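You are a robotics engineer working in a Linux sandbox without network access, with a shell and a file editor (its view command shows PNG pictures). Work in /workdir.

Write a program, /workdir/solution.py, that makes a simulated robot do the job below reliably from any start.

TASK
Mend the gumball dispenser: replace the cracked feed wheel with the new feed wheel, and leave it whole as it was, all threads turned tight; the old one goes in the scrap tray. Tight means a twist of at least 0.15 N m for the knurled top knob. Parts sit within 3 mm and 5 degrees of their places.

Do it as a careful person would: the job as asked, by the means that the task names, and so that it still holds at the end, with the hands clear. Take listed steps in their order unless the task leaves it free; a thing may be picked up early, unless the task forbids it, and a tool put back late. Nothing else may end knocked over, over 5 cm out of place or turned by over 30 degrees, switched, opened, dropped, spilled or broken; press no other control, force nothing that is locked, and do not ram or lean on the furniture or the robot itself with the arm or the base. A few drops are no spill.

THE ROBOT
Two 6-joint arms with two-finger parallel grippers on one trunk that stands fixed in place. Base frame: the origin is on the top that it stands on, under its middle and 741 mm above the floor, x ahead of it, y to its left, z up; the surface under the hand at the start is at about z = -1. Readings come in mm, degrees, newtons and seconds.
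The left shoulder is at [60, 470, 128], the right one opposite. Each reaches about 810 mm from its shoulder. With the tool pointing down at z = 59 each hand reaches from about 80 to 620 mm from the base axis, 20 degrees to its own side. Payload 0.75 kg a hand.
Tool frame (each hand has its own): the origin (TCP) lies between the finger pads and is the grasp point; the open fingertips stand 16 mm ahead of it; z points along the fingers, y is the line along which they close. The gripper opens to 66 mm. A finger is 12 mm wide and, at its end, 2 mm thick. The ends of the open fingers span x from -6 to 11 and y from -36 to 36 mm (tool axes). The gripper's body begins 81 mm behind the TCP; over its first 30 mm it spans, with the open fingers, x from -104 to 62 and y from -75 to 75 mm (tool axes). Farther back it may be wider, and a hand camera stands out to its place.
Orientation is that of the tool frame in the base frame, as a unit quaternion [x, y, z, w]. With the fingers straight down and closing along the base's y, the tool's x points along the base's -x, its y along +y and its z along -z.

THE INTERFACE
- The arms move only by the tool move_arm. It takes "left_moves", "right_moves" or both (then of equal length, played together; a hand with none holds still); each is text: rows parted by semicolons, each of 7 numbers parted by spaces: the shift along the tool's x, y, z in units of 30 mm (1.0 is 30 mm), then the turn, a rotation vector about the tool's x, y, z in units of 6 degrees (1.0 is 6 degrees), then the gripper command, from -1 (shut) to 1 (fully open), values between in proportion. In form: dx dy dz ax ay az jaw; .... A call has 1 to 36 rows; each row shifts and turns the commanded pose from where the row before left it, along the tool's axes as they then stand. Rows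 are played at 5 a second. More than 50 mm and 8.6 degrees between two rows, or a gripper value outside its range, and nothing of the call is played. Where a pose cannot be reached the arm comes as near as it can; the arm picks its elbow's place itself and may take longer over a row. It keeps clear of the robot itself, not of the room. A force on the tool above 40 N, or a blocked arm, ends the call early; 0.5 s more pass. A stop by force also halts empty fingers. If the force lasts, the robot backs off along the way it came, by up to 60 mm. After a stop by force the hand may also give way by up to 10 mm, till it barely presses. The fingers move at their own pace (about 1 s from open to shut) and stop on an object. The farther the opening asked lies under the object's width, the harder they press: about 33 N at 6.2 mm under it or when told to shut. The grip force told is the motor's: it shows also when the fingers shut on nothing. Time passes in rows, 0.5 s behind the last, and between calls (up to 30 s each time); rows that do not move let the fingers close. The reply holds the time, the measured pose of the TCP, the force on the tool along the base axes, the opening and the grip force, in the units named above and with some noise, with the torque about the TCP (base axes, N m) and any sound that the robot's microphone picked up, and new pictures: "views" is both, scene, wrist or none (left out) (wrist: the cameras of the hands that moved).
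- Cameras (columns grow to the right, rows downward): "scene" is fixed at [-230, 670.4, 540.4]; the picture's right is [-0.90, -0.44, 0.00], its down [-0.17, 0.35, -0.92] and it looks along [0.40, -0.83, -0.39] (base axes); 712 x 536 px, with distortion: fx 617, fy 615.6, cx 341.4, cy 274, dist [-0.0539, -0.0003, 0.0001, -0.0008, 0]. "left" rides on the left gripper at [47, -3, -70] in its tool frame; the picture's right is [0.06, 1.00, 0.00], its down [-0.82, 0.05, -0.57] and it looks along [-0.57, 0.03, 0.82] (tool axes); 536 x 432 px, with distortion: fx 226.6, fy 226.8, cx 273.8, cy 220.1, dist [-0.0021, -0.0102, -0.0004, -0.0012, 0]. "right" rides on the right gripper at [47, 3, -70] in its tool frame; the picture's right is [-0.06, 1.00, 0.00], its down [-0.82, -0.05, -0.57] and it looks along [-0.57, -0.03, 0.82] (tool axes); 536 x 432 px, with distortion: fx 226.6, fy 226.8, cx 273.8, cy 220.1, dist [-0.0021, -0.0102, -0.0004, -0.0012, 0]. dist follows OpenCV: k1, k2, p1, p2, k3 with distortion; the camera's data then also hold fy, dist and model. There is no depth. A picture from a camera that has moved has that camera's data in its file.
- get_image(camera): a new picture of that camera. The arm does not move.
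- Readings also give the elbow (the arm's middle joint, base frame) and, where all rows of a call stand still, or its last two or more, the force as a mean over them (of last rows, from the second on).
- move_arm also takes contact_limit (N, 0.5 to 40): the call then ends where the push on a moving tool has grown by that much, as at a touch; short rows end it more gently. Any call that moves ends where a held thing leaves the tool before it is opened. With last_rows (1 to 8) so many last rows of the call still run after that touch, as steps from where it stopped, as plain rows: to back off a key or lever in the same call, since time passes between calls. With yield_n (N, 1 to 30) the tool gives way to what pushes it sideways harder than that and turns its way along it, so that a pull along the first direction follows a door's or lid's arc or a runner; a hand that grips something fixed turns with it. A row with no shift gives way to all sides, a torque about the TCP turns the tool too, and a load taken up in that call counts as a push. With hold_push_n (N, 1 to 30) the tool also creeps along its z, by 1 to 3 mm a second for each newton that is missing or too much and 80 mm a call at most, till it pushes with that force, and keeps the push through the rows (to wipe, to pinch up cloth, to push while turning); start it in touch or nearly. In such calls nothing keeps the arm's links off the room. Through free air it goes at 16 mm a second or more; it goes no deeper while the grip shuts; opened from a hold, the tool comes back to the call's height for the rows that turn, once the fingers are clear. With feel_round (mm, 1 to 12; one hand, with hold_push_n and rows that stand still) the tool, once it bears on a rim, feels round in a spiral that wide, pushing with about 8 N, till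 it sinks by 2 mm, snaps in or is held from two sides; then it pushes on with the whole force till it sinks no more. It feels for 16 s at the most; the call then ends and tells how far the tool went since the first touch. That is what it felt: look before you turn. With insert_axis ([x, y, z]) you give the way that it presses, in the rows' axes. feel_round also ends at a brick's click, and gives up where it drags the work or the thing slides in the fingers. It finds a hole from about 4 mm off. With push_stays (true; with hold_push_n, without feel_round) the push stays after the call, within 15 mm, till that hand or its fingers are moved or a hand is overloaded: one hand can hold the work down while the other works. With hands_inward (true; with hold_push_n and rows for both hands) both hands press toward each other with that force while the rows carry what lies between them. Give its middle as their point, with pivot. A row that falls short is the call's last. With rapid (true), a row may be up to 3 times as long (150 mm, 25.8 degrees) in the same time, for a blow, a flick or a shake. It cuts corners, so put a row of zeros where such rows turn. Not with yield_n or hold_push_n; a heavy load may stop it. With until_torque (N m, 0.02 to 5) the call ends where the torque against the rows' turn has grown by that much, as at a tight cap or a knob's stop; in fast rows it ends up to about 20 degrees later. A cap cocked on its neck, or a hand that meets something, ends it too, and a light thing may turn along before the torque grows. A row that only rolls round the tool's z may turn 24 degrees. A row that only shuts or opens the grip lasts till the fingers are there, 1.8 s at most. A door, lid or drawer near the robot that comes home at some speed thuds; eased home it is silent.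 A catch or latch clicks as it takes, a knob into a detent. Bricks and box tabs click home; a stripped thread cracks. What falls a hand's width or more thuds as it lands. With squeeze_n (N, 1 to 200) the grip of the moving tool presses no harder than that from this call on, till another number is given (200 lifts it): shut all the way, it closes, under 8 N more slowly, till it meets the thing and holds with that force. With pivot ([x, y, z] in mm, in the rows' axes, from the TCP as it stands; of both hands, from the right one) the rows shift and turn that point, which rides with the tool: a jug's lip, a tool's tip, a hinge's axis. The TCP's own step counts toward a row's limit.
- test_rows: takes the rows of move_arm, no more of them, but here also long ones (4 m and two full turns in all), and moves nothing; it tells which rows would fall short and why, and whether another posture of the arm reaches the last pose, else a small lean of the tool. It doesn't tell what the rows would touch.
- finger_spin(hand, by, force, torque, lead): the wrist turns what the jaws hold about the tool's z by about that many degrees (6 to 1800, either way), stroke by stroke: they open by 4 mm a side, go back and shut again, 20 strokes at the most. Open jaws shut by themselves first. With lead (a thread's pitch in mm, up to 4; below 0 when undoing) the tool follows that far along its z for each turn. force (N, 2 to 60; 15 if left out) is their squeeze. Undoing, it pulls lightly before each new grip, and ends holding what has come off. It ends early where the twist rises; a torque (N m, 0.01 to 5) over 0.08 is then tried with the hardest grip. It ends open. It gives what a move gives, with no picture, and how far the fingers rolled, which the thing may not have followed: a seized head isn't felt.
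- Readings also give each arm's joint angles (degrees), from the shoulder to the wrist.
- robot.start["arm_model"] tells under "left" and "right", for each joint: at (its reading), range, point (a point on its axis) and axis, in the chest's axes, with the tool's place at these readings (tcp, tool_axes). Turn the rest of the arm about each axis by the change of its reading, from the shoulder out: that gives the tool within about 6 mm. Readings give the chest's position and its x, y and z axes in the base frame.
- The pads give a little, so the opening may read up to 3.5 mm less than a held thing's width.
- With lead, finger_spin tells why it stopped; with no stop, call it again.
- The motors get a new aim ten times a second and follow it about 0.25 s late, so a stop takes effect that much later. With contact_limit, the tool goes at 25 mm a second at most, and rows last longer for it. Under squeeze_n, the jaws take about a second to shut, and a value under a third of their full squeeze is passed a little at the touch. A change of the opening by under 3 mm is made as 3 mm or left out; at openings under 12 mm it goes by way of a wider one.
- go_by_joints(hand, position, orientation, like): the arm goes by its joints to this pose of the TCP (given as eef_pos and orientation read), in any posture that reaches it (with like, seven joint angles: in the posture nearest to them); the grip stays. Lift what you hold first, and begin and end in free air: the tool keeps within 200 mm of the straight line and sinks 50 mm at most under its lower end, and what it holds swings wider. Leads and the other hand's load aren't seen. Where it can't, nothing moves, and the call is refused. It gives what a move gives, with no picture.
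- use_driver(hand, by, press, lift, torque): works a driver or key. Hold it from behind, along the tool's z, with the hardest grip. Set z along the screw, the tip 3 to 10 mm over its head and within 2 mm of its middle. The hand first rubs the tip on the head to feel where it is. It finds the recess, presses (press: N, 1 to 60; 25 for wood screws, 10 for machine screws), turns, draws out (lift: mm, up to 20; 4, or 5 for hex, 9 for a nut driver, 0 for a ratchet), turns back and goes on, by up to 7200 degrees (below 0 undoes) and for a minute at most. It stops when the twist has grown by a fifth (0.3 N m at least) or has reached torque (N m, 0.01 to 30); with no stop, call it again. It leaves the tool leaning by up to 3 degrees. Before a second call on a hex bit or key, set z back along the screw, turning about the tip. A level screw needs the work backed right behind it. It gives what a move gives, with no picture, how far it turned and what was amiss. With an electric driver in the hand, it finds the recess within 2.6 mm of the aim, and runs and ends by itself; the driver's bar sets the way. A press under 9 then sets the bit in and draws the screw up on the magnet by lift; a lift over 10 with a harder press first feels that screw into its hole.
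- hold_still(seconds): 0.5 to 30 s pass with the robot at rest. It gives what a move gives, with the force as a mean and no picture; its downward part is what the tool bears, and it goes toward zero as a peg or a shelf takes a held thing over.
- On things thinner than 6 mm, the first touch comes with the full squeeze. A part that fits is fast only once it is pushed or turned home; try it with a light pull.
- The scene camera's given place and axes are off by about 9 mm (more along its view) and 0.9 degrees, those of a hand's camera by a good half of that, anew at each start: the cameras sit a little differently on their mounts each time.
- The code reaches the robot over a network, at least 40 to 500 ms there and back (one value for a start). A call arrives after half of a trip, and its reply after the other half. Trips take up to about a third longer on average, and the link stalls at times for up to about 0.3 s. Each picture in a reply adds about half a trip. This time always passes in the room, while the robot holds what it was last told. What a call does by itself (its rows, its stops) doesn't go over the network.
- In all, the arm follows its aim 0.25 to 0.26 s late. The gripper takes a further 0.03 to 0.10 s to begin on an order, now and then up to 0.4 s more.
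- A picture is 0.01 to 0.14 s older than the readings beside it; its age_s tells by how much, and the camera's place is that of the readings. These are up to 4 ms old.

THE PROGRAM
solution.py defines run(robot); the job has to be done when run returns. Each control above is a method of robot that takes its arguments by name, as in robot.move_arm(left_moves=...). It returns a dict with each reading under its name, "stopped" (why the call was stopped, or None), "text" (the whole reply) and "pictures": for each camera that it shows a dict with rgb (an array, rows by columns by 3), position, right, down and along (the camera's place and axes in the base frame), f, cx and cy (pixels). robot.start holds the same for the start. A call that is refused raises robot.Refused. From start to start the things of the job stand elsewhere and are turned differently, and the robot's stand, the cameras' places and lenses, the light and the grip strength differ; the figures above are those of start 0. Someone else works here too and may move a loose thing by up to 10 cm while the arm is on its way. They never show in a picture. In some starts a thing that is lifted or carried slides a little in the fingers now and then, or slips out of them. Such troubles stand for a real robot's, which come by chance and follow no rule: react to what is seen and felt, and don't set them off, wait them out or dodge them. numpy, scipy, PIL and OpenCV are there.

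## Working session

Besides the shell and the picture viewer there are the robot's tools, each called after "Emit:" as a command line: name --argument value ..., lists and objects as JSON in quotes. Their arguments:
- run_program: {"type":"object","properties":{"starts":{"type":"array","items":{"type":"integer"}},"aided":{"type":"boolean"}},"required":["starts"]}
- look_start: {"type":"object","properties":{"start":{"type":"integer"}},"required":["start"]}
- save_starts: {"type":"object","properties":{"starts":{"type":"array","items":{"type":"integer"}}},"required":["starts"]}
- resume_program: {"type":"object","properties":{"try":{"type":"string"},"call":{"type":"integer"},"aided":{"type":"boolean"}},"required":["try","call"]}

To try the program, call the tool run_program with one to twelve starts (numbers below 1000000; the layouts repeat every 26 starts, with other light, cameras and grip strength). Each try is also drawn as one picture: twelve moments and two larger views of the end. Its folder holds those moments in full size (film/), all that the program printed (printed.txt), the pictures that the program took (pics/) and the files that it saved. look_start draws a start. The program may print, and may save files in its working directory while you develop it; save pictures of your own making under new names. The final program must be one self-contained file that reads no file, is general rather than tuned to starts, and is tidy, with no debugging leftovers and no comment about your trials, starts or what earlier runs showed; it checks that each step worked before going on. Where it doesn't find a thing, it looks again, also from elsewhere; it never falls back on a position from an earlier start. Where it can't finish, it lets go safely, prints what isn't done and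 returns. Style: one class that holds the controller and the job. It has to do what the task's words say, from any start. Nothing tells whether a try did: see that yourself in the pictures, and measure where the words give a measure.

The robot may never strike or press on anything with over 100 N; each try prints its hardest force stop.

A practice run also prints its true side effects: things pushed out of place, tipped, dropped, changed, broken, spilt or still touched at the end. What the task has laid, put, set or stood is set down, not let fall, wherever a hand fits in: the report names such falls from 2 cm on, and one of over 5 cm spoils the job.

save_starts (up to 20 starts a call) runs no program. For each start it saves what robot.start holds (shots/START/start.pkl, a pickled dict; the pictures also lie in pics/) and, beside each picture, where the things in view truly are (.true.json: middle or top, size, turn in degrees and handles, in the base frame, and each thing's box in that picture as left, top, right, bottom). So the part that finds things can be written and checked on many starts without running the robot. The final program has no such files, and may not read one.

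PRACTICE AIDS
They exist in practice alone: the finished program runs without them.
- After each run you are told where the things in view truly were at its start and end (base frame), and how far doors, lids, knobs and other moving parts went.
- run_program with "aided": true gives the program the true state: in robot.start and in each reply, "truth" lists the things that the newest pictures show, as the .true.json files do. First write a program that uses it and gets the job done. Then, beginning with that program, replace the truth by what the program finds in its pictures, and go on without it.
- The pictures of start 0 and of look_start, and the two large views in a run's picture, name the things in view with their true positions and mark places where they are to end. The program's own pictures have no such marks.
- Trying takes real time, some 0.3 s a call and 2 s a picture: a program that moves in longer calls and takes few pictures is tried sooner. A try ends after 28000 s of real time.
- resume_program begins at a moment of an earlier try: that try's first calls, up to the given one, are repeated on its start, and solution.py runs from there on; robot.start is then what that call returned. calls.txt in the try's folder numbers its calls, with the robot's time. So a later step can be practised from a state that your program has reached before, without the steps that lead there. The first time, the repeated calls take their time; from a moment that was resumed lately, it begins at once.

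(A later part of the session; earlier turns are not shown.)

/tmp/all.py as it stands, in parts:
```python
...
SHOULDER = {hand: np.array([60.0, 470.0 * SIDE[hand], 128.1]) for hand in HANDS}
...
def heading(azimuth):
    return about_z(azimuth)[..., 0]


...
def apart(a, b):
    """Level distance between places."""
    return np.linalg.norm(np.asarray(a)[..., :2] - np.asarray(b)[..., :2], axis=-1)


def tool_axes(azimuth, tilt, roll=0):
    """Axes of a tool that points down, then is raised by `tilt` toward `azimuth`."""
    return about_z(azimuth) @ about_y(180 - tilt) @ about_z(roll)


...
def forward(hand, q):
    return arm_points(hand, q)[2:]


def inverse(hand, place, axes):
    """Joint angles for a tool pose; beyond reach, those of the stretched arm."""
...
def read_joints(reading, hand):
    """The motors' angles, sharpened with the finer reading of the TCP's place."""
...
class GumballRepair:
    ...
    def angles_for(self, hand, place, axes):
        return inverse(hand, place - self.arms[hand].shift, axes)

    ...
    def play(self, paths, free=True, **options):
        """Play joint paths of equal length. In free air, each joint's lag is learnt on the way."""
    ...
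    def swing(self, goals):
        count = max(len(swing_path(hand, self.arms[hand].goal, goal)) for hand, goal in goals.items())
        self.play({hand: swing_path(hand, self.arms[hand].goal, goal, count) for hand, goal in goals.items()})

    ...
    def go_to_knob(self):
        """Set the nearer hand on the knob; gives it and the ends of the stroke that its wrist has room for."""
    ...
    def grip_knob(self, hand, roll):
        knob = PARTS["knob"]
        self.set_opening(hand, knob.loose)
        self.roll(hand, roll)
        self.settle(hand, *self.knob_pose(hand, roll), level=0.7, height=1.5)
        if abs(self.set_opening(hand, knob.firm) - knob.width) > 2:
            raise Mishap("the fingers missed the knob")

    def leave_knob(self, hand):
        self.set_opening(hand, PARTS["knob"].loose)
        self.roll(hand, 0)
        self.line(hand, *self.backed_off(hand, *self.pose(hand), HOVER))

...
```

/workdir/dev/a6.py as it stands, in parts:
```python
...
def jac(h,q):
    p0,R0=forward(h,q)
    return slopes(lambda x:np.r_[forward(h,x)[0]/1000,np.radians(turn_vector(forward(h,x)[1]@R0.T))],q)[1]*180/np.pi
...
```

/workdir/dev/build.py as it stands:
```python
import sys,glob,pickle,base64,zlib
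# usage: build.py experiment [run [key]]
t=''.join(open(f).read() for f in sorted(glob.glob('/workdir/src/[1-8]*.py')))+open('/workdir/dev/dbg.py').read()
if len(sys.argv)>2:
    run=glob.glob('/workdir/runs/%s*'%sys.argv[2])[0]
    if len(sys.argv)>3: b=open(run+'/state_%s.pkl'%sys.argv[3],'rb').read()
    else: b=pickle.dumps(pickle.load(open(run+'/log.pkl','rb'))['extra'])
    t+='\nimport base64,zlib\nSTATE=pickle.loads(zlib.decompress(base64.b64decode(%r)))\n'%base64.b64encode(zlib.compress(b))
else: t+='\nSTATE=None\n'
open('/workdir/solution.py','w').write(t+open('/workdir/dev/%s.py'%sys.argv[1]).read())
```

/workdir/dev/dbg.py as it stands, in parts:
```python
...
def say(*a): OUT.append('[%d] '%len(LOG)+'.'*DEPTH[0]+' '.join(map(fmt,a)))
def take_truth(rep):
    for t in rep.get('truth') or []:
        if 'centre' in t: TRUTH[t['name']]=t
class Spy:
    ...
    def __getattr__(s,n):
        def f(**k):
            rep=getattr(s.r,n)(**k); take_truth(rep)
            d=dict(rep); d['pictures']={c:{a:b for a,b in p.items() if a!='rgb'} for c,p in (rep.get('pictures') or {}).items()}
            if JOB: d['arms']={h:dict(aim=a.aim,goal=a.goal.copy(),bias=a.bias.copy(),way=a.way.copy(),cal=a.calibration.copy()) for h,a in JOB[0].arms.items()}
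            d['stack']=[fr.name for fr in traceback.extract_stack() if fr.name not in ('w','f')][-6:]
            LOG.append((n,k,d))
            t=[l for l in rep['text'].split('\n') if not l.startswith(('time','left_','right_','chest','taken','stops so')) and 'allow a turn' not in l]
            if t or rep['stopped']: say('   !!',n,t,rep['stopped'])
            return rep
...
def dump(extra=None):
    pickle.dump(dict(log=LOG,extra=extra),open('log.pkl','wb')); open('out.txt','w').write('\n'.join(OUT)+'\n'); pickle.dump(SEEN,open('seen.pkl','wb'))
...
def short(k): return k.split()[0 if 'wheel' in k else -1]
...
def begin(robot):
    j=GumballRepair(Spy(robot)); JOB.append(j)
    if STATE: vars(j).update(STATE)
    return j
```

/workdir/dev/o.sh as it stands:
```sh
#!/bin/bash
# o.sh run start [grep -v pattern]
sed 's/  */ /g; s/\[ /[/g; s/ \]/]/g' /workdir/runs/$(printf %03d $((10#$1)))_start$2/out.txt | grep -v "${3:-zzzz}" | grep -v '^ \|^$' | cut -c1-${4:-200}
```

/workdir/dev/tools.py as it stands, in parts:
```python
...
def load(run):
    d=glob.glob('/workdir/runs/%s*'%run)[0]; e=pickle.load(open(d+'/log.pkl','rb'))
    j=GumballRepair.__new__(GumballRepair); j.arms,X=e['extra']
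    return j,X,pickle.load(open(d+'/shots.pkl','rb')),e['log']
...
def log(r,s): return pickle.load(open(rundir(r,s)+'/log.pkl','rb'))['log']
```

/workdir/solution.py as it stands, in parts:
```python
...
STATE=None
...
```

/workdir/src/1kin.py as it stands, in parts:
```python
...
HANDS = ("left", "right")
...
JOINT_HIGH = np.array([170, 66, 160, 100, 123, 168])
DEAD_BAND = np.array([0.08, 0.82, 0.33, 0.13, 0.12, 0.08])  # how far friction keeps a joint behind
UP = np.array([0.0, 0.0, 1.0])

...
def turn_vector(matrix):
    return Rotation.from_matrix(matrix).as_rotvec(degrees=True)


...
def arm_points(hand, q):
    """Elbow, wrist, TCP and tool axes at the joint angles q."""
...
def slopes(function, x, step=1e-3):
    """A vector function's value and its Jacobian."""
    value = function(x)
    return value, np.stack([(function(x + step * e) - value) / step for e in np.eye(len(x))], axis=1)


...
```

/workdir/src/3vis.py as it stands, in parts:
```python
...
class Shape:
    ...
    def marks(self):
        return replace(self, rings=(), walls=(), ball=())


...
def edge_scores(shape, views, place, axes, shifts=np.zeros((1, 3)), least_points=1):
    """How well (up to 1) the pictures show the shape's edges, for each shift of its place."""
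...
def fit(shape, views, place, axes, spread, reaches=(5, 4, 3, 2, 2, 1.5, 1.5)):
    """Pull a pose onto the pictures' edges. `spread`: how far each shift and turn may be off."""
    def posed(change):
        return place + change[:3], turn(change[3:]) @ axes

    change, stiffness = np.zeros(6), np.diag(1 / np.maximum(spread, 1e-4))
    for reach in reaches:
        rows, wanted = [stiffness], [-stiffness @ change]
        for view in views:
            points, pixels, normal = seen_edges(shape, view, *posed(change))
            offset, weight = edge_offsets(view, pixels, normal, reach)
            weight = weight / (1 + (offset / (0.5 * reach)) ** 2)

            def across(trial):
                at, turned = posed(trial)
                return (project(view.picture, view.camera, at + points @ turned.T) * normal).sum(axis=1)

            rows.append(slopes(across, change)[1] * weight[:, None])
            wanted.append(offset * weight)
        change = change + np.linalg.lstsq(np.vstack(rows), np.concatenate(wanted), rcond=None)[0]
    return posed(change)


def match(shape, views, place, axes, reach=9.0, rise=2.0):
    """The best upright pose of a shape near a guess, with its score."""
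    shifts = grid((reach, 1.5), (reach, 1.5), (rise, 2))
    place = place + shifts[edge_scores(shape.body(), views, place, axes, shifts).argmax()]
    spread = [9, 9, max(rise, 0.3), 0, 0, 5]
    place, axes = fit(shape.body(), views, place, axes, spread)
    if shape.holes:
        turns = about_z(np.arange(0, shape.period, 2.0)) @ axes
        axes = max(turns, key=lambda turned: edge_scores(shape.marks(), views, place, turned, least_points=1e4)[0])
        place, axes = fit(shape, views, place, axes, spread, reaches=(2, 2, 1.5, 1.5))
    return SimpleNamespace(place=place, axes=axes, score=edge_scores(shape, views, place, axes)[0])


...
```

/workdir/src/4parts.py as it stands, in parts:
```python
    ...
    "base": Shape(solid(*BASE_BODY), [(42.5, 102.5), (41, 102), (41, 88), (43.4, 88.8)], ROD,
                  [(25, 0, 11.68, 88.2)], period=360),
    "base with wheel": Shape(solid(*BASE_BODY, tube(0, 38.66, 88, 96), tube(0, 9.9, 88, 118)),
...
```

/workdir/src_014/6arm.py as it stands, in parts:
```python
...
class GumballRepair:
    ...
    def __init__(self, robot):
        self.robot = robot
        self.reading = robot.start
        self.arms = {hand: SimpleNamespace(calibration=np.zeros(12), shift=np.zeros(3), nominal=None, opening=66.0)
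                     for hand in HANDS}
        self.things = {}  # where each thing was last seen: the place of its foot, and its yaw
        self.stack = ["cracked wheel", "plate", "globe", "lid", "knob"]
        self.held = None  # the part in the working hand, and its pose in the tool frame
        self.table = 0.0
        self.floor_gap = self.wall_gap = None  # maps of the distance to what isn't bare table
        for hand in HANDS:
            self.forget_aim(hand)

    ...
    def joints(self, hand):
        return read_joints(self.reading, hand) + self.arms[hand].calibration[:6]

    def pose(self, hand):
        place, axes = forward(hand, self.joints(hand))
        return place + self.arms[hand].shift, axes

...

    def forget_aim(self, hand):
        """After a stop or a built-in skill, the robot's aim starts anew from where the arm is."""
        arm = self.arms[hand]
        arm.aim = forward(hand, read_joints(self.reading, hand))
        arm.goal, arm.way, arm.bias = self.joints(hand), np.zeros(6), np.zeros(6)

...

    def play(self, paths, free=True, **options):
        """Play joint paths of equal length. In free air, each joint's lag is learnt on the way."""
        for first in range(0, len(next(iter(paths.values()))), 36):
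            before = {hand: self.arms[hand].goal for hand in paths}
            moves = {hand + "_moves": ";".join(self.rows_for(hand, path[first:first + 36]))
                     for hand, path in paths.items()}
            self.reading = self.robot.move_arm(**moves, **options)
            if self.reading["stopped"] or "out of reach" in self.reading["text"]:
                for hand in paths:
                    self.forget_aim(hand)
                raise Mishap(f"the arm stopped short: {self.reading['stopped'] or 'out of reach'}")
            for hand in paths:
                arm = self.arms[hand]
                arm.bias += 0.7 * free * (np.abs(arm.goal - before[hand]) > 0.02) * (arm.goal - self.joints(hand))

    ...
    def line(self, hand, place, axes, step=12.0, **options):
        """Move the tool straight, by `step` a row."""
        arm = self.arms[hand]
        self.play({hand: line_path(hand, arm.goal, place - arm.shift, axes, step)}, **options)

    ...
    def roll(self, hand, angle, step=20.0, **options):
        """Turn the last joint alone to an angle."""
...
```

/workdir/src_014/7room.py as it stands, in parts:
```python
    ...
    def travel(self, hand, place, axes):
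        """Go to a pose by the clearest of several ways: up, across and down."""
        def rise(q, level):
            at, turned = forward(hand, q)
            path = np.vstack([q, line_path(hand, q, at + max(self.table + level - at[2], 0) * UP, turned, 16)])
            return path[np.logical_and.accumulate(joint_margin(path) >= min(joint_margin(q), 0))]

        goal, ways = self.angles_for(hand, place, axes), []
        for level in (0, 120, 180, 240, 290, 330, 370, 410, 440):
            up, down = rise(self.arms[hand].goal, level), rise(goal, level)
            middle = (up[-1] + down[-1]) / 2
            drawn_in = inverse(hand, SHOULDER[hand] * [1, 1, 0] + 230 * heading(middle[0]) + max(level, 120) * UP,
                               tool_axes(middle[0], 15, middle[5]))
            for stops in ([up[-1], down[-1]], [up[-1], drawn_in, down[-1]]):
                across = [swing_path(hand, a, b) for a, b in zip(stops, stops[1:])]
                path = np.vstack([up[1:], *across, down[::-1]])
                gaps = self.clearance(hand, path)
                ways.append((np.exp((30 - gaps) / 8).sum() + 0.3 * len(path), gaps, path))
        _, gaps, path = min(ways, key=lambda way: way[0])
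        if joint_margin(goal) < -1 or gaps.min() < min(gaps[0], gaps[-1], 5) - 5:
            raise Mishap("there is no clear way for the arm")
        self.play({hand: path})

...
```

```bash
cd /workdir && cat > dev/a9.py <<'E'
exec(open('/workdir/dev/tools.py').read())
for s in sys.argv[2:]:
    L=log(sys.argv[1],s); cur=[]
    for i,(n,k,d) in enumerate(L):
        if 'lower' in d['stack']:
            h='left' if 'left_moves' in k else 'right'; pd=L[i-1][2]
            g=lambda d:forward(h,d['arms'][h]['goal'])[0]; p=lambda d:forward(h,read_joints(d,h)+d['arms'][h]['cal'][:6])[0]
            cur.append((g(pd)[2]-g(d)[2],p(pd)[2]-p(d)[2],d[h+'_wrist_force'][2],apart(p(d),SHOULDER[h])))
        elif cur:
            c=np.array(cur); st=np.median(c[:,0]); print(s,i,'r%.0f step %.1f'%(c[0,3],st),' '.join('%d'%round(10*x/st) for x in c[:-1,1]),'| F',' '.join('%d'%x for x in c[-6:-1,2])); cur=[]
E
python3 dev/a9.py 14 0 31 37
```

```text
0 144 r246 step 2.2 12 11 10 11 9 4 1 4 | F 4 3 11 22 24
0 176 r527 step 3.7 12 8 10 11 3 0 1 | F 2 1 5 12 11
0 212 r233 step 2.1 12 8 8 14 10 9 7 1 0 | F 3 2 11 14 24
0 251 r237 step 2.2 9 7 15 6 13 3 1 0 | F 2 3 9 13 19
0 293 r318 step 2.6 10 9 8 7 11 7 1 | F 3 3 3 7 14
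0 375 r466 step 3.4 10 11 2 1 22 10 11 11 8 11 7 8 11 6 10 13 11 11 11 10 10 10 10 12 6 14 11 10 8 9 12 11 10 9 11 11 10 9 9 12 9 9 10 1 2 | F 5 5 4 9 10
31 162 r270 step 2.4 11 7 11 11 11 8 6 2 4 | F 5 3 10 18 20
31 200 r289 step 2.5 12 8 11 8 10 2 0 | F 3 3 3 12 20
31 229 r648 step 4.4 21 10 2 0 0 | F 2 0 4 6 8
31 263 r285 step 2.5 16 7 9 9 9 3 1 | F 4 2 3 7 14
31 294 r292 step 2.5 13 9 9 9 6 2 0 | F 2 2 5 11 17
37 120 r369 step 2.9 16 9 6 0 1 | F 1 1 4 12 17
37 152 r275 step 2.4 13 6 11 8 6 2 2 | F 3 3 8 18 19
37 182 r510 step 3.6 11 10 5 0 -1 | F 2 2 5 12 14
37 215 r356 step 2.8 15 7 9 12 3 0 0 | F 2 3 5 12 15
37 252 r185 step 1.9 12 7 9 10 10 11 2 1 | F 3 3 4 19 20
37 311 r607 step 4.2 3 12 9 8 4 13 12 10 10 9 9 8 10 0 | F 2 4 3 3 3
37 333 r609 step 4.2 20 2 0 17 0 0 | F 7 8 7 8 8
37 342 r608 step 4.2 0 19 0 0 | F 4 7 8 9
37 371 r609 step 4.2 2 19 2 12 10 9 12 11 12 6 14 6 8 12 9 6 8 2 | F 3 2 3 3 4
37 393 r606 step 4.2 3 12 7 10 10 14 8 11 6 14 7 8 10 6 11 7 | F 3 2 3 2 3
37 405 r609 step 4.2 18 2 0 1 | F 4 -3 4 8
37 419 r611 step 4.2 18 0 0 0 | F 4 6 7 8
37 439 r609 step 4.2 17 0 0 0 | F 4 6 7 8
37 455 r606 step 4.2 6 8 0 0 | F 4 4 6 6
37 466 r604 step 4.1 10 4 0 0 | F 2 5 7 7
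37 486 r605 step 4.2 16 5 1 0 | F 3 5 6 6
```

```bash
cd /workdir && python3 - <<'E'
def sub(p,*pairs):
    t=open(p).read()
    for a,b in pairs:
        assert t.count(a)==1,(p,a,t.count(a)); t=t.replace(a,b)
    open(p,'w').write(t)
open('dev/ed.py','w').write('''def sub(p,*pairs):
    p='/workdir/'+p; t=open(p).read()
    for a,b in pairs:
        assert t.count(a)==1,(p,a,t.count(a)); t=t.replace(a,b)
    open(p,'w').write(t)
def between(p,a,b,new):
    p='/workdir/'+p; t=open(p).read(); i=t.index(a); k=t.index(b,i+1) if b else len(t)
    open(p,'w').write(t[:i]+new+t[k:])
''')
exec(open('dev/ed.py').read())
sub('src/1kin.py',('DEAD_BAND = np.array([0.08, 0.82, 0.33, 0.13, 0.12, 0.08])  # how far friction keeps a joint behind\n',
'''DEAD_BAND = np.array([0.1, 0.79, 0.38, 0.14, 0.17, 0.12])  # how far friction keeps a joint behind its aim
SAG = np.array([0, 0.155, 0.069, 0.4, 0.057, 0])  # how far it sags, for each mm that a degree of it lifts the hand
STIFFNESS = np.array([0.75, 4.6, 4.0, 1.4, 0.65, 0.18])  # N m for each degree that it lags
'''))
sub('src/3vis.py',('''    change, stiffness = np.zeros(6), np.diag(1 / np.maximum(spread, 1e-4))
''','''    shape = replace(shape, bars=())  # their glints would mislead
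    change, stiffness = np.zeros(6), np.diag(1 / np.maximum(spread, 1e-4))
'''),
('''        axes = max(turns, key=lambda turned: edge_scores(shape.marks(), views, place, turned, least_points=1e4)[0])
        place, axes = fit(shape, views, place, axes, spread, reaches=(2, 2, 1.5, 1.5))
''','''        votes = [edge_scores(shape.marks(), views, place, turned, least_points=1000)[0] for turned in turns]
        axes = axes if votes[0] > 0.85 * max(votes) else turns[np.argmax(votes)]
        place, axes = fit(shape, views, place, axes, spread, reaches=(4, 3, 2, 1.5, 1.5))
'''))
sub('src/4parts.py',('[(25, 0, 11.68, 88.2)]','[(25, -2.2, 11.68, 88.2)]'),('* 3.8\n','* 3.75\n'))
between('src/6arm.py','    def forget_aim','    def play','''    def aim_for(self, hand, q):
        """The pose to ask for so that the soft joints end at q, against friction, weight and the wanted push."""
        arm = self.arms[hand]
        lift = slopes(lambda angles: np.mean(arm_points(hand, angles)[1:3], axis=0), q)[1][2]
        lead = arm.bias + arm.way * DEAD_BAND + lift * (SAG - np.degrees(arm.push / 1000) / STIFFNESS)
        return forward(hand, q - arm.calibration[:6] + lead)

    def anchor(self, hand):
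        """Rows build on the robot's own aim, which isn't known at the start or after a stop: set it."""
        arm = self.arms[hand]
        arm.goal, arm.way, arm.bias, arm.push = self.joints(hand), np.zeros(6), np.zeros(6), 0
        place, axes = arm.aim = self.aim_for(hand, arm.goal)
        try:
            self.reading = self.robot.go_by_joints(hand=hand, position=place.tolist(),
                                                   orientation=Rotation.from_matrix(axes).as_quat().tolist(),
                                                   like=list(self.reading[hand + "_joint angles"]))
        except self.robot.Refused:
            pass

    def rows_for(self, hand, path):
        arm, rows = self.arms[hand], []
        for q in path:
            arm.way = np.where(np.abs(q - arm.goal) > 0.02, np.sign(q - arm.goal), arm.way)
            arm.goal = q
            place, axes = self.aim_for(hand, q)
            row = np.r_[(place - arm.aim[0]) @ arm.aim[1] / 30, turn_vector(arm.aim[1].T @ axes) / 6,
                        arm.opening / 33 - 1]
            rows.append(" ".join(f"{value:.6f}" for value in row))
            arm.aim = place, axes
        return rows

''')
t=open('src/6arm.py').read().replace('forget_aim','anchor'); open('src/6arm.py','w').write(t)
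sub('src/7room.py',('down[::-1]])','down[::-1], goal, goal])'))
sub('dev/dbg.py',("    if STATE: vars(j).update(STATE)\n","    if STATE:\n        vars(j).update(STATE)\n        for h in HANDS: j.anchor(h)\n"),
("            rep=getattr(s.r,n)(**k); take_truth(rep)\n","            try: rep=getattr(s.r,n)(**k)\n            except s.Refused as e: say('   !! refused',n,str(e)); raise\n            take_truth(rep)\n"),
("            if JOB: d['arms']={h:dict(aim=a.aim,goal=a.goal.copy(),bias=a.bias.copy(),way=a.way.copy(),cal=a.calibration.copy())","            if JOB: d['arms']={h:dict(aim=a.aim,goal=a.goal.copy(),bias=a.bias.copy(),way=a.way.copy(),cal=a.calibration.copy(),shift=a.shift.copy())"))
E
cat > dev/e14.py <<'E'
def run(robot):
    j=begin(robot)
    def note(tag):
        r=j.reading; T={short(k):v for k,v in TRUTH.items()}
        say(tag,'q6 %.1f lag %.2f'%(j.joints(h)[5],A.goal[5]-j.joints(h)[5]),'T',r[h+'_torque'][2],'F',np.array(r[h+'_wrist_force']).round(),'z %.1f'%j.pose(h)[0][2],'knob',int(T['knob']['yaw']),'lid',int(T['lid']['yaw']),'base',int(T['base']['yaw']))
        return A.goal[5]-j.joints(h)[5]
    try:
        h,(lo,hi)=j.go_to_knob(); A=j.arms[h]
        j.grip_knob(h,0); note('grip')
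        A.push=8; A.way[5]=0; A.bias[5]=0; p,R=j.pose(h); A.goal=j.joints(h); j.line(h,p-.5*UP,R,free=False); note('press')
        for k in range(8): j.roll(h,A.goal[5]-.5); note('undo')
        for k in range(8): j.roll(h,A.goal[5]-4); note('undo')
        j.roll(h,-90); note('undo'); j.roll(h,-40); note('back')
        for k in range(40):
            lag=A.goal[5]-j.joints(h)[5]
            j.roll(h,A.goal[5]+(4 if lag<.45 and A.goal[5]<-8 else 2))
            if note('do')>3.5: break
        j.anchor(h); note('anchored')
        j.leave_knob(h)
    except Exception: say(traceback.format_exc()[-700:])
    finally: dump()
E
python3 dev/build.py e14 014_start31 unscrew; grep -n "STATE unscrew" runs/014_start31/out.txt; sed -n 22,26p runs/014_start31/calls.txt | cut -c1-100
```

```text
2:[24] === STATE unscrew t 51.60
22 48.1 s move_arm
23 50.8 s move_arm
24 51.6 s move_arm
25 82.6 s move_arm
26 83.4 s move_arm
```

Emit:
resume_program --try "014_start31" --call 24 --aided true

```text
start 31: the program ran to its end; ended at 148 s after 95 calls; force stops 0; side effects: none; picture: runs/016_start31/film.png
truly, at the start (base frame, mm): red machine base middle [306.0, -23.0, 108.0], turned -24.0 degrees; new feed wheel middle [90.0, -284.0, 9.0], turned -130.0 degrees; brush plate middle [307.0, -21.0, 99.0], turned -24.0 degrees; gumball globe middle [307.0, -21.0, 136.0], turned -24.0 degrees; globe lid middle [307.0, -21.0, 199.0], turned -24.0 degrees; knurled top knob middle [307.0, -21.0, 223.0], turned -24.0 degrees; cracked feed wheel middle [307.0, -21.0, 97.0], turned -24.0 degrees; scrap tray top [61.0, 179.0, -2.0], turned -20.0 degrees; scrap tray middle [61.0, 179.0, 8.0], turned -110.0 degrees; gumball refill jar middle [481.0, 346.0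, 59.0], turned -86.0 degrees
truly, at the end (base frame, mm): red machine base middle [305.0, -23.0, 108.0], turned -24.0 degrees; new feed wheel middle [90.0, -284.0, 9.0], turned -130.0 degrees; brush plate middle [306.0, -21.0, 99.0], turned -24.0 degrees; gumball globe middle [306.0, -21.0, 136.0], turned -24.0 degrees; globe lid middle [306.0, -21.0, 199.0], turned -24.0 degrees; knurled top knob middle [306.0, -21.0, 223.0], turned -41.0 degrees; cracked feed wheel middle [306.0, -21.0, 97.0], turned -24.0 degrees; scrap tray top [61.0, 179.0, -2.0], turned -20.0 degrees; gumball refill jar middle [481.0, 346.0, 59.0], turned -86.0 degrees; scrap tray middle [61.0, 179.0, 8.0], turned -110.0 degrees
```

```bash
cd /workdir && dev/o.sh 16 31; cat runs/016_start31/printed.txt
```

```text
[8] ..match#0 capped lid 1 d [0. 0.1 1.1] yaw -0.00 s 0.87
[10] ..match#1 capped lid 2 d [0.2 0.2 0.5] yaw 0.00 s 0.87
[25] .settle False 12 [0.5 -1. 2.4]
[32] grip q6 0.2 lag -0.25 T -0.01 F [7. 14. 8.] z 239.0 knob -24 lid -24 base -24
[33] press q6 0.2 lag 0.00 T 0.01 F [5. 13. 16.] z 238.8 knob -24 lid -24 base -24
[34] undo q6 0.2 lag -0.50 T -0.12 F [-8. -10. -3.] z 238.8 knob -24 lid -24 base -24
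[35] undo q6 -0.1 lag -0.70 T -0.19 F [-3. -1. 0.] z 238.9 knob -24 lid -24 base -24
[36] undo q6 -0.7 lag -0.60 T -0.17 F [-4. -5. 0.] z 238.8 knob -23 lid -24 base -24
[37] undo q6 -1.2 lag -0.60 T -0.19 F [1. 4. 4.] z 238.8 knob -23 lid -24 base -24
[38] undo q6 -1.6 lag -0.70 T -0.17 F [-4. -4. 1.] z 238.8 knob -22 lid -24 base -24
[39] undo q6 -1.9 lag -0.90 T -0.15 F [-4. -4. -0.] z 238.8 knob -22 lid -24 base -24
[40] undo q6 -2.4 lag -0.90 T -0.15 F [-4. -3. -0.] z 238.8 knob -21 lid -24 base -24
[41] undo q6 -3.1 lag -0.70 T -0.17 F [-3. -4. -1.] z 238.8 knob -21 lid -24 base -24
[42] undo q6 -7.1 lag -0.70 T -0.14 F [-9. -12. -2.] z 238.9 knob -17 lid -24 base -24
[43] undo q6 -11.1 lag -0.70 T -0.06 F [2. 8. 8.] z 238.8 knob -13 lid -24 base -24
[44] undo q6 -15.3 lag -0.50 T 0.00 F [1. 3. 9.] z 238.8 knob -9 lid -24 base -24
[45] undo q6 -19.5 lag -0.30 T -0.02 F [-7. -8. 0.] z 238.8 knob -4 lid -24 base -24
[46] undo q6 -23.5 lag -0.30 T -0.03 F [-5. -6. 0.] z 238.8 knob 0 lid -24 base -24
[47] undo q6 -27.4 lag -0.40 T -0.04 F [-5. -6. 0.] z 238.8 knob 4 lid -24 base -24
[48] undo q6 -31.5 lag -0.30 T -0.07 F [-6. -5. 0.] z 238.8 knob 8 lid -24 base -24
[49] undo q6 -35.7 lag -0.10 T -0.06 F [-8. -7. -1.] z 238.8 knob 12 lid -24 base -24
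[50] undo q6 -89.5 lag -0.50 T -0.06 F [-10. -14. -3.] z 239.0 knob 66 lid -24 base -24
[51] back q6 -40.7 lag 0.70 T 0.03 F [-4. -9. 0.] z 238.8 knob 17 lid -24 base -24
[52] do q6 -38.6 lag 0.60 T 0.06 F [6. 13. 15.] z 238.7 knob 15 lid -24 base -24
[53] do q6 -36.6 lag 0.60 T 0.09 F [5. 12. 15.] z 238.7 knob 13 lid -24 base -24
[54] do q6 -34.3 lag 0.30 T 0.02 F [-8. -13. -3.] z 238.7 knob 11 lid -24 base -24
[55] do q6 -30.4 lag 0.40 T 0.05 F [-8. -11. -3.] z 238.6 knob 7 lid -24 base -24
[56] do q6 -26.5 lag 0.50 T 0.06 F [4. 11. 15.] z 238.7 knob 4 lid -24 base -24
[57] do q6 -24.6 lag 0.60 T 0.12 F [5. 12. 15.] z 238.6 knob 2 lid -24 base -24
[58] do q6 -22.5 lag 0.50 T 0.05 F [-8. -12. -4.] z 238.6 knob 0 lid -24 base -24
[59] do q6 -20.6 lag 0.60 T 0.09 F [7. 12. 15.] z 238.6 knob -2 lid -24 base -24
[60] do q6 -18.6 lag 0.60 T 0.04 F [-7. -11. -3.] z 238.5 knob -4 lid -24 base -24
[61] do q6 -16.6 lag 0.60 T 0.03 F [5. 12. 17.] z 238.6 knob -6 lid -24 base -24
[62] do q6 -14.5 lag 0.50 T 0.06 F [-6. -11. -0.] z 238.5 knob -8 lid -24 base -24
[63] do q6 -12.7 lag 0.70 T 0.07 F [7. 13. 16.] z 238.5 knob -10 lid -24 base -24
[64] do q6 -10.6 lag 0.60 T 0.08 F [-2. -1. 1.] z 238.4 knob -12 lid -24 base -24
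[65] do q6 -8.7 lag 0.70 T 0.10 F [8. 13. 16.] z 238.5 knob -14 lid -24 base -24
[66] do q6 -6.9 lag 0.90 T 0.15 F [-8. -14. -3.] z 238.4 knob -15 lid -24 base -24
[67] do q6 -4.9 lag 0.90 T 0.13 F [-5. -5. 1.] z 238.5 knob -17 lid -24 base -24
[68] do q6 -2.6 lag 0.60 T 0.12 F [5. 12. 15.] z 238.2 knob -17 lid -24 base -24
[69] do q6 -0.5 lag 0.50 T 0.08 F [7. 12. 15.] z 238.1 knob -17 lid -24 base -24
[70] do q6 1.5 lag 0.50 T 0.03 F [-5. -8. 0.] z 238.0 knob -17 lid -24 base -24
[71] do q6 3.4 lag 0.60 T 0.17 F [6. 13. 14.] z 237.8 knob -17 lid -24 base -24
[72] do q6 5.1 lag 0.90 T 0.20 F [7. 13. 15.] z 237.8 knob -19 lid -24 base -24
[73] do q6 7.2 lag 0.80 T 0.17 F [-8. -12. -4.] z 237.7 knob -21 lid -24 base -24
[74] do q6 8.8 lag 1.20 T 0.18 F [-4. -5. -1.] z 237.6 knob -22 lid -24 base -24
[75] do q6 11.0 lag 1.00 T 0.20 F [6. 12. 15.] z 237.7 knob -24 lid -24 base -24
[76] do q6 12.9 lag 1.10 T 0.22 F [-7. -12. -3.] z 237.7 knob -25 lid -24 base -24
[77] do q6 14.7 lag 1.30 T 0.32 F [0. 0. 1.] z 237.7 knob -27 lid -24 base -24
[78] do q6 16.4 lag 1.60 T 0.34 F [-1. -1. -1.] z 237.7 knob -29 lid -24 base -24
[79] do q6 18.5 lag 1.50 T 0.35 F [1. 3. 2.] z 237.7 knob -31 lid -24 base -24
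[80] do q6 20.4 lag 1.60 T 0.33 F [6. 10. 14.] z 237.6 knob -32 lid -24 base -24
[81] do q6 22.1 lag 1.90 T 0.38 F [3. 6. 10.] z 237.6 knob -33 lid -24 base -24
[82] do q6 24.1 lag 1.90 T 0.40 F [5. 8. 13.] z 237.6 knob -35 lid -24 base -24
[83] do q6 25.9 lag 2.10 T 0.36 F [-6. -10. -3.] z 237.5 knob -36 lid -24 base -24
[84] do q6 28.0 lag 2.00 T 0.49 F [2. 4. 4.] z 237.7 knob -38 lid -24 base -24
[85] do q6 29.9 lag 2.10 T 0.49 F [-4. -9. -0.] z 237.5 knob -39 lid -24 base -24
[86] do q6 32.0 lag 2.00 T 0.46 F [-8. -14. -3.] z 237.6 knob -41 lid -24 base -24
[87] do q6 33.8 lag 2.20 T 0.56 F [2. 5. 6.] z 237.5 knob -41 lid -24 base -24
[88] do q6 35.8 lag 2.20 T 0.47 F [6. 9. 15.] z 237.3 knob -41 lid -24 base -24
[89] do q6 37.9 lag 2.10 T 0.40 F [5. 10. 14.] z 237.3 knob -41 lid -24 base -24
[90] do q6 40.0 lag 2.00 T 0.49 F [0. 1. 8.] z 237.4 knob -41 lid -24 base -24
[91] do q6 42.1 lag 1.90 T 0.46 F [1. 2. 10.] z 237.4 knob -41 lid -24 base -24
[92] anchored q6 42.2 lag -0.10 T 0.01 F [-5. -8. -5.] z 237.4 knob -41 lid -24 base -24
```

```bash
cd /workdir && cat > dev/a10.py <<'E'
exec(open('/workdir/dev/tools.py').read())
np.set_printoptions(formatter={'float':lambda x:'%5.2f'%x})
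L=log(*sys.argv[1:3])
for i in range(int(sys.argv[3])-1,int(sys.argv[4])):
    n,k,d=L[i]; h='left' if 'left_moves' in k or k.get('hand')=='left' else 'right'; a=d['arms'][h]; q=read_joints(d,h)+a['cal'][:6]
    if i==int(sys.argv[3])-1: q0=q; print(q0)
    print(i+1,d['stack'][-2][:6],'q',(q-q0)[:5],'miss',(a['goal']-q)[:5],'bias',a['bias'][:5],''.join('-0+'[int(w)+1] for w in a['way']))
E
python3 dev/a10.py 16 31 11 32
```

```text
[60.98 37.76 23.72 -0.03 113.74  0.10]
11 set_op q [ 0.00  0.00  0.00  0.00  0.00] miss [-0.08 -0.17 -0.33  0.03  0.27] bias [-0.04  0.16  0.36  0.21 -0.07] ++--++
12 line q [ 0.01  2.83 -0.44  0.11  2.39] miss [-0.10  0.32 -0.61 -0.08  0.27] bias [-0.04  0.16  0.36  0.21 -0.07] ++--++
13 line q [ 0.03  1.40  5.59  0.01 -1.11] miss [-0.12 -0.71 -0.35  0.02 -0.05] bias [-0.04  0.39 -0.07  0.21  0.13] +-+--+
14 settle q [ 0.03  1.18  3.81 -0.09  0.03] miss [-0.12 -0.49  0.11  0.12 -0.21] bias [-0.04  0.39 -0.07  0.21  0.13] ----+-
15 settle q [ 0.01  1.11  5.49 -0.09 -1.15] miss [-0.11 -0.42 -1.16  0.12  0.65] bias [-0.12  0.39  0.01  0.21 -0.02] --++--
16 settle q [-0.21  1.03  4.20  0.30 -0.35] miss [ 0.12 -0.34  0.25 -0.27 -0.23] bias [-0.20  0.39 -0.56  0.30  0.43] ---++-
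17 settle q [-0.19  1.05  3.87  0.21 -0.11] miss [ 0.10 -0.36  0.73 -0.18 -0.59] bias [-0.12  0.39 -0.38  0.10  0.27] +-+--+
18 settle q [-0.19  1.07  4.27  0.10 -0.41] miss [ 0.10 -0.38  0.29 -0.08 -0.25] bias [-0.05  0.39  0.12 -0.02 -0.14] +-+---
19 settle q [-0.19  1.08  4.78  0.00 -0.70] miss [ 0.10 -0.39 -0.25  0.02  0.05] bias [ 0.02  0.39  0.32 -0.07 -0.26] +-+---
20 settle q [ 0.02  0.94  2.69 -0.19  0.34] miss [-0.12 -0.25  1.82  0.22 -0.97] bias [ 0.10  0.39  0.15 -0.06 -0.22] +---++
21 settle q [ 0.02  1.14  4.90 -0.19 -0.75] miss [-0.12 -0.45 -0.12  0.22 -0.02] bias [ 0.01  0.39  0.42 -0.06 -0.26] --++-+
22 settle q [-0.06  1.11  5.32  0.11 -1.08] miss [-0.03 -0.43 -0.92 -0.09  0.52] bias [-0.07  0.39  0.33  0.10 -0.26] ---++-
23 settle q [-0.17  0.96  3.60  0.11 -0.17] miss [ 0.08 -0.27  0.85 -0.08 -0.41] bias [-0.09  0.39 -0.31  0.04  0.11] ----+-
24 settle q [-0.15  1.09  5.51  0.02 -1.08] miss [ 0.06 -0.40 -0.78  0.01  0.30] bias [-0.03  0.39  0.28 -0.02 -0.18] +-+---
25 settle q [-0.19  0.98  4.20  0.01 -0.39] miss [ 0.09 -0.29  0.29  0.02 -0.22] bias [ 0.01  0.39 -0.26 -0.02  0.03] +---++
26 set_op q [-0.18  1.06  4.02  0.01 -0.34] miss [ 0.09 -0.37  0.47  0.02 -0.26] bias [ 0.07  0.39 -0.06 -0.02 -0.12] +---++
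27 grip_k q [-0.18  1.06  4.02  0.01 -0.34] miss [ 0.09 -0.37  0.47  0.02 -0.26] bias [ 0.07  0.39 -0.06 -0.02 -0.12] +---++
28 settle q [-0.13  1.05  5.96 -0.07 -1.41] miss [ 0.04 -0.36 -0.71  0.10  0.45] bias [ 0.07  0.39 -0.06 -0.02 -0.12] +-+---
29 settle q [ 0.04  0.96  5.10 -0.09 -0.87] miss [-0.13 -0.27  0.16  0.11 -0.11] bias [ 0.10  0.39 -0.55 -0.02  0.19] +--+++
30 settle q [-0.00  0.95  5.50  0.10 -1.06] miss [-0.09 -0.26 -0.07 -0.07 -0.05] bias [ 0.01  0.39 -0.44  0.06  0.12] --++--
31 settle q [-0.09  0.98  5.21 -0.10 -1.07] miss [-0.00 -0.29  0.22  0.12 -0.08] bias [-0.05  0.39 -0.49  0.01  0.09] --+--+
32 set_op q [-0.07  0.98  5.29 -0.09 -1.20] miss [-0.02 -0.29  0.14  0.12  0.05] bias [-0.06  0.39 -0.49  0.10  0.03] --+--+
```

```bash
cd /workdir && cat > dev/a11.py <<'E'
__name__='x'; exec(open('/workdir/dev/a6.py').read())
np.set_printoptions(formatter={'float':lambda x:'%5.2f'%x})
L=log(*sys.argv[1:3])
for i in range(int(sys.argv[3])-1,int(sys.argv[4])):
    n,k,d=L[i]; h='left' if 'left_moves' in k or k.get('hand')=='left' else 'right'; a=d['arms'][h]; q=read_joints(d,h); c=inverse(h,*a['aim'])
    tau=-jac(h,q).T@np.r_[d[h+'_wrist_force'],d[h+'_torque']]
    print(i+1,d['stack'][-2][:6],'%.1f'%(d['time']-L[i-1][2]['time']),'cmd-q',(c-q)[[1,2,4]],'tau/k',(tau/STIFFNESS)[[1,2,4]],'q',q[[1,2,4]])
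E
python3 dev/a11.py 16 31 13 46; python3 - <<'E'
import json,numpy as np
R=[]
for s in range(26):
    t={x['name']:x for x in json.load(open('/workdir/shots/%d/pics/000_scene.true.json'%s))['things']}
    c=t['gumball globe']['centre']; R.append((int(min(np.hypot(c[0]-60,c[1]-y) for y in (470,-470))),s))
print(sorted(R))
E
```

```text
13 line 1.2 cmd-q [-2.49 -0.38 -0.09] tau/k [ 0.22  0.83  5.65] q [38.74 29.79 111.56]
14 settle 0.9 cmd-q [-2.27 -0.67  0.09] tau/k [-0.43 -0.30 -0.16] q [38.52 28.01 112.70]
15 settle 0.9 cmd-q [-2.20 -1.10  0.46] tau/k [ 0.01  0.39  3.31] q [38.46 29.69 111.52]
16 settle 0.8 cmd-q [-2.13 -1.02  0.37] tau/k [-0.42 -0.30 -0.18] q [38.38 28.40 112.32]
17 settle 0.8 cmd-q [-2.15  0.39 -0.49] tau/k [ 0.32  0.58  3.17] q [38.40 28.07 112.57]
18 settle 0.8 cmd-q [-2.16  0.46 -0.56] tau/k [ 0.27  0.58  3.33] q [38.41 28.48 112.26]
19 settle 0.8 cmd-q [-2.17  0.12 -0.37] tau/k [ 0.24  0.47  2.60] q [38.42 28.99 111.97]
20 settle 0.8 cmd-q [-2.03  1.26 -1.02] tau/k [-0.06 -0.13 -0.84] q [38.29 26.90 113.01]
21 settle 0.8 cmd-q [-2.23  0.34 -0.45] tau/k [ 0.39  0.74  4.06] q [38.48 29.10 111.92]
22 settle 0.9 cmd-q [-2.21 -1.30  0.43] tau/k [-0.02  0.37  3.15] q [38.46 29.53 111.59]
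23 settle 0.8 cmd-q [-2.05 -0.18 -0.13] tau/k [-0.40 -0.40 -1.15] q [38.31 27.80 112.50]
24 settle 0.8 cmd-q [-2.19 -0.45 -0.05] tau/k [-0.12  0.07  1.20] q [38.44 29.71 111.59]
25 settle 0.8 cmd-q [-2.07 -0.68 -0.01] tau/k [-0.37 -0.33 -0.69] q [38.32 28.40 112.28]
26 set_op 0.8 cmd-q [-2.15 -0.30 -0.21] tau/k [ 0.16  0.52  3.51] q [38.40 28.22 112.33]
27 grip_k 0.8 cmd-q [-2.15 -0.30 -0.21] tau/k [ 0.14  0.51  3.52] q [38.40 28.22 112.33]
28 settle 0.8 cmd-q [-2.15 -0.73  0.16] tau/k [ 0.24  0.75  4.75] q [38.40 30.17 111.26]
29 settle 0.8 cmd-q [-2.06 -1.10  0.26] tau/k [-0.41 -0.29 -0.15] q [38.31 29.30 111.80]
30 settle 0.8 cmd-q [-2.04 -0.46 -0.10] tau/k [-0.44 -0.39 -0.78] q [38.29 29.70 111.61]
31 settle 0.9 cmd-q [-2.07 -0.22 -0.16] tau/k [-0.08  0.13  1.50] q [38.32 29.41 111.60]
32 set_op 1.3 cmd-q [-2.08 -0.30 -0.09] tau/k [ 0.48  0.84  4.37] q [38.33 29.49 111.47]
33 line 0.8 cmd-q [-0.70 -0.19  0.12] tau/k [ 1.39  1.36  3.87] q [38.01 30.11 111.01]
34 run 0.8 cmd-q [-0.65 -0.28  0.10] tau/k [ 0.09 -0.37 -3.32] q [37.97 30.20 111.02]
35 run 0.8 cmd-q [-0.69 -0.19  0.02] tau/k [ 0.05 -0.08 -1.05] q [38.00 30.11 111.11]
36 run 0.8 cmd-q [-0.70 -0.19  0.01] tau/k [ 0.12 -0.16 -2.04] q [38.01 30.11 111.11]
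37 run 0.8 cmd-q [-0.70 -0.19  0.02] tau/k [ 0.32  0.32  0.98] q [38.01 30.11 111.11]
38 run 0.9 cmd-q [-0.70 -0.19  0.01] tau/k [ 0.23 -0.06 -1.63] q [38.01 30.11 111.11]
39 run 0.8 cmd-q [-0.70 -0.19  0.01] tau/k [ 0.13 -0.13 -1.73] q [38.01 30.11 111.11]
40 run 0.8 cmd-q [-0.70 -0.19  0.01] tau/k [ 0.08 -0.11 -1.25] q [38.01 30.11 111.11]
41 run 0.8 cmd-q [-0.70 -0.19  0.01] tau/k [ 0.02 -0.17 -1.46] q [38.01 30.11 111.11]
42 run 0.8 cmd-q [-0.74 -0.11 -0.07] tau/k [ 0.16 -0.42 -4.07] q [38.05 30.03 111.20]
43 run 0.8 cmd-q [-0.80 -0.01 -0.10] tau/k [ 0.74  0.74  2.29] q [38.11 29.93 111.23]
44 run 0.8 cmd-q [-0.80  0.01 -0.08] tau/k [ 0.97  0.74  1.18] q [38.12 29.91 111.21]
45 run 0.8 cmd-q [-0.77 -0.07 -0.07] tau/k [ 0.34 -0.12 -2.56] q [38.08 29.99 111.20]
46 run 0.8 cmd-q [-0.77 -0.06 -0.06] tau/k [ 0.28 -0.07 -1.79] q [38.08 29.98 111.19]
[(294, 3), (328, 20), (340, 11), (345, 1), (365, 17), (376, 14), (389, 16), (400, 8), (416, 9), (426, 23), (437, 25), (443, 21), (448, 2), (448, 19), (451, 18), (453, 12), (457, 22), (466, 24), (468, 0), (468, 4), (470, 13), (481, 7), (486, 15), (488, 10), (489, 6), (512, 5)]
```

```bash
cd /workdir && cat > dev/e15.py <<'E'
def run(robot):
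    j=begin(robot); h='left'; A=j.arms[h]
    def show(tag,D): say(tag,*[' '.join('%.1f'%d[k] for d in D)+' |' for k in (2,)],'q5',' '.join('%.1f'%d[4] for d in D[:8]))
    try:
      for r in (512,490):
        p,R=SHOULDER[h]*[1,1,0]+r*heading(-30.)+245*UP,tool_axes(-30.,0.); q=j.angles_for(h,p,R); say(r,q)
        j.swing({h:q+[0,-5,0,0,0,0]}); j.swing({h:q}); A.bias[:]=0
        D=[]
        for k in range(4): j.play({h:[q]},free=False); D.append(j.joints(h)-q)
        show('still',D); D=[]
        for k in range(6): j.roll(h,A.goal[5]+3); D.append(j.joints(h)-q)
        show('roll',D); q=A.goal
        for rows in (1,3):
            D=[]
            for e in [.3,.6,.9,1.2,.9,.6,.3,0,.3,0,.3,0]:
                g=q+[0,0,e,0,0,0]; j.play({h:[g]*rows},free=False); D.append(j.joints(h)-g)
            show('elbow%d'%rows,D)
        D=[]
        for e in [.5,1,.5,0,.5,0,.5,0]:
            g=q+[0,0,e,0,-e,0]; j.play({h:[g]},free=False); D.append(j.joints(h)-g)
        show('both',D); D=[]
        for e in [.5,1,.5,0,.5,0,.5,0]:
            g=q+[0,0,e,0,-e,0]; j.rows_for(h,[g]); j.reading=j.robot.go_by_joints(hand=h,position=A.aim[0].tolist(),orientation=Rotation.from_matrix(A.aim[1]).as_quat().tolist()); D.append(j.joints(h)-g)
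        show('byjoints',D); D=[]
        for e in [.5,1,.5,0,.5,0,.5,0]:
            g=q+[0,0,e,0,-e,0]; row=np.array(j.rows_for(h,[g])[0].split(),float); row[:6]/=4
            j.reading=j.robot.move_arm(left_moves=';'.join([' '.join('%.6f'%v for v in row)]*4)); D.append(j.joints(h)-g)
        show('split',D)
    except Exception: say(traceback.format_exc()[-700:])
    finally: dump()
E
python3 dev/build.py e15 014_start31 unscrew
```

```text
(no output)
```

Emit:
resume_program --try "014_start31" --call 24 --aided true

```text
start 31: the program ran to its end; ended at 180 s after 124 calls; force stops 0; side effects: none; picture: runs/017_start31/film.png
truly, at the start (base frame, mm): red machine base middle [306.0, -23.0, 108.0], turned -24.0 degrees; new feed wheel middle [90.0, -284.0, 9.0], turned -130.0 degrees; brush plate middle [307.0, -21.0, 99.0], turned -24.0 degrees; gumball globe middle [307.0, -21.0, 136.0], turned -24.0 degrees; globe lid middle [307.0, -21.0, 199.0], turned -24.0 degrees; knurled top knob middle [307.0, -21.0, 223.0], turned -24.0 degrees; cracked feed wheel middle [307.0, -21.0, 97.0], turned -24.0 degrees; scrap tray top [61.0, 179.0, -2.0], turned -20.0 degrees; scrap tray middle [61.0, 179.0, 8.0], turned -110.0 degrees; gumball refill jar middle [481.0, 346.0, 59.0], turned -86.0 degrees
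truly, at the end (base frame, mm): red machine base middle [306.0, -23.0, 108.0], turned -24.0 degrees; new feed wheel middle [90.0, -284.0, 9.0], turned -130.0 degrees; brush plate middle [307.0, -21.0, 99.0], turned -24.0 degrees; gumball globe middle [307.0, -21.0, 136.0], turned -24.0 degrees; globe lid middle [307.0, -21.0, 199.0], turned -24.0 degrees; knurled top knob middle [307.0, -21.0, 223.0], turned -24.0 degrees; cracked feed wheel middle [307.0, -21.0, 97.0], turned -24.0 degrees; scrap tray top [61.0, 179.0, -2.0], turned -20.0 degrees; gumball refill jar middle [481.0, 346.0, 59.0], turned -86.0 degrees; leaflet middle [493.0, -444.0, 127.0], turned -99.0 degrees
```

```bash
cd /workdir && dev/o.sh 17 31
```

```text
[4] 512 [-29.9 40.4 24.5 -0. 115.1 0.1]
[10] still 1.0 1.0 1.0 1.0 | q5 -0.7 -0.7 -0.7 -0.7
[16] roll 0.1 0.4 -0.4 -0.4 -0.2 0.3 | q5 -0.1 -0.2 0.4 0.3 -0.0 -0.2
[28] elbow1 0.3 1.2 -0.2 0.9 -0.4 -0.2 -0.6 -0.2 -0.2 -1.0 0.5 -1.3 | q5 -0.0 -0.5 0.5 -0.2 0.3 0.1 0.5 0.2
[40] elbow3 -0.4 0.9 0.8 0.7 -0.3 -0.4 -0.4 -0.7 0.6 -0.3 -0.3 -1.2 | q5 0.6 -0.2 -0.1 -0.2 0.2 0.3 0.2 0.4
[48] both 1.0 1.0 0.0 -0.9 1.7 -1.0 0.8 -0.6 | q5 -0.8 -0.5 0.1 0.6 -1.1 0.8 -0.4 0.4
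[56] byjoints 0.6 0.6 0.2 0.5 -0.4 -0.1 -0.3 -0.1 | q5 -0.3 -0.4 -0.1 -0.3 0.4 0.1 0.3 -0.1
[64] split 1.1 1.6 -1.7 -1.6 1.3 -1.4 1.1 -1.0 | q5 -0.7 -1.0 1.0 0.9 -0.8 1.0 -0.7 0.5
[64] 490 [-29.9 30.3 42.7 -0. 107.1 0.1]
[70] still 0.3 0.3 0.3 0.3 | q5 -0.1 -0.1 -0.1 -0.1
[76] roll 0.3 0.3 0.3 0.3 0.3 0.3 | q5 -0.1 -0.1 -0.1 -0.1 -0.1 -0.1
[88] elbow1 0.5 0.7 0.3 0.2 -0.4 -0.2 -0.4 -0.2 0.1 -0.1 0.2 0.1 | q5 -0.4 -0.6 -0.1 -0.3 0.2 0.1 0.1 -0.3
[100] elbow3 -0.0 0.2 0.1 0.4 -0.0 0.3 -0.1 0.2 0.6 0.5 0.3 0.1 | q5 -0.1 -0.3 -0.3 -0.4 -0.2 -0.4 -0.1 -0.2
[108] both -0.1 -0.2 0.3 0.3 1.1 0.6 0.5 0.2 | q5 0.0 0.2 -0.1 -0.1 -0.8 -0.2 -0.3 0.0
[116] byjoints 0.2 0.3 -0.1 -0.5 0.4 -0.2 0.2 -0.2 | q5 -0.3 -0.3 0.2 0.5 -0.3 0.2 -0.3 0.2
[124] split 0.7 0.4 -0.3 -0.4 0.6 -0.3 0.5 -0.3 | q5 -0.5 -0.2 0.3 0.3 -0.5 0.4 -0.5 0.3
```

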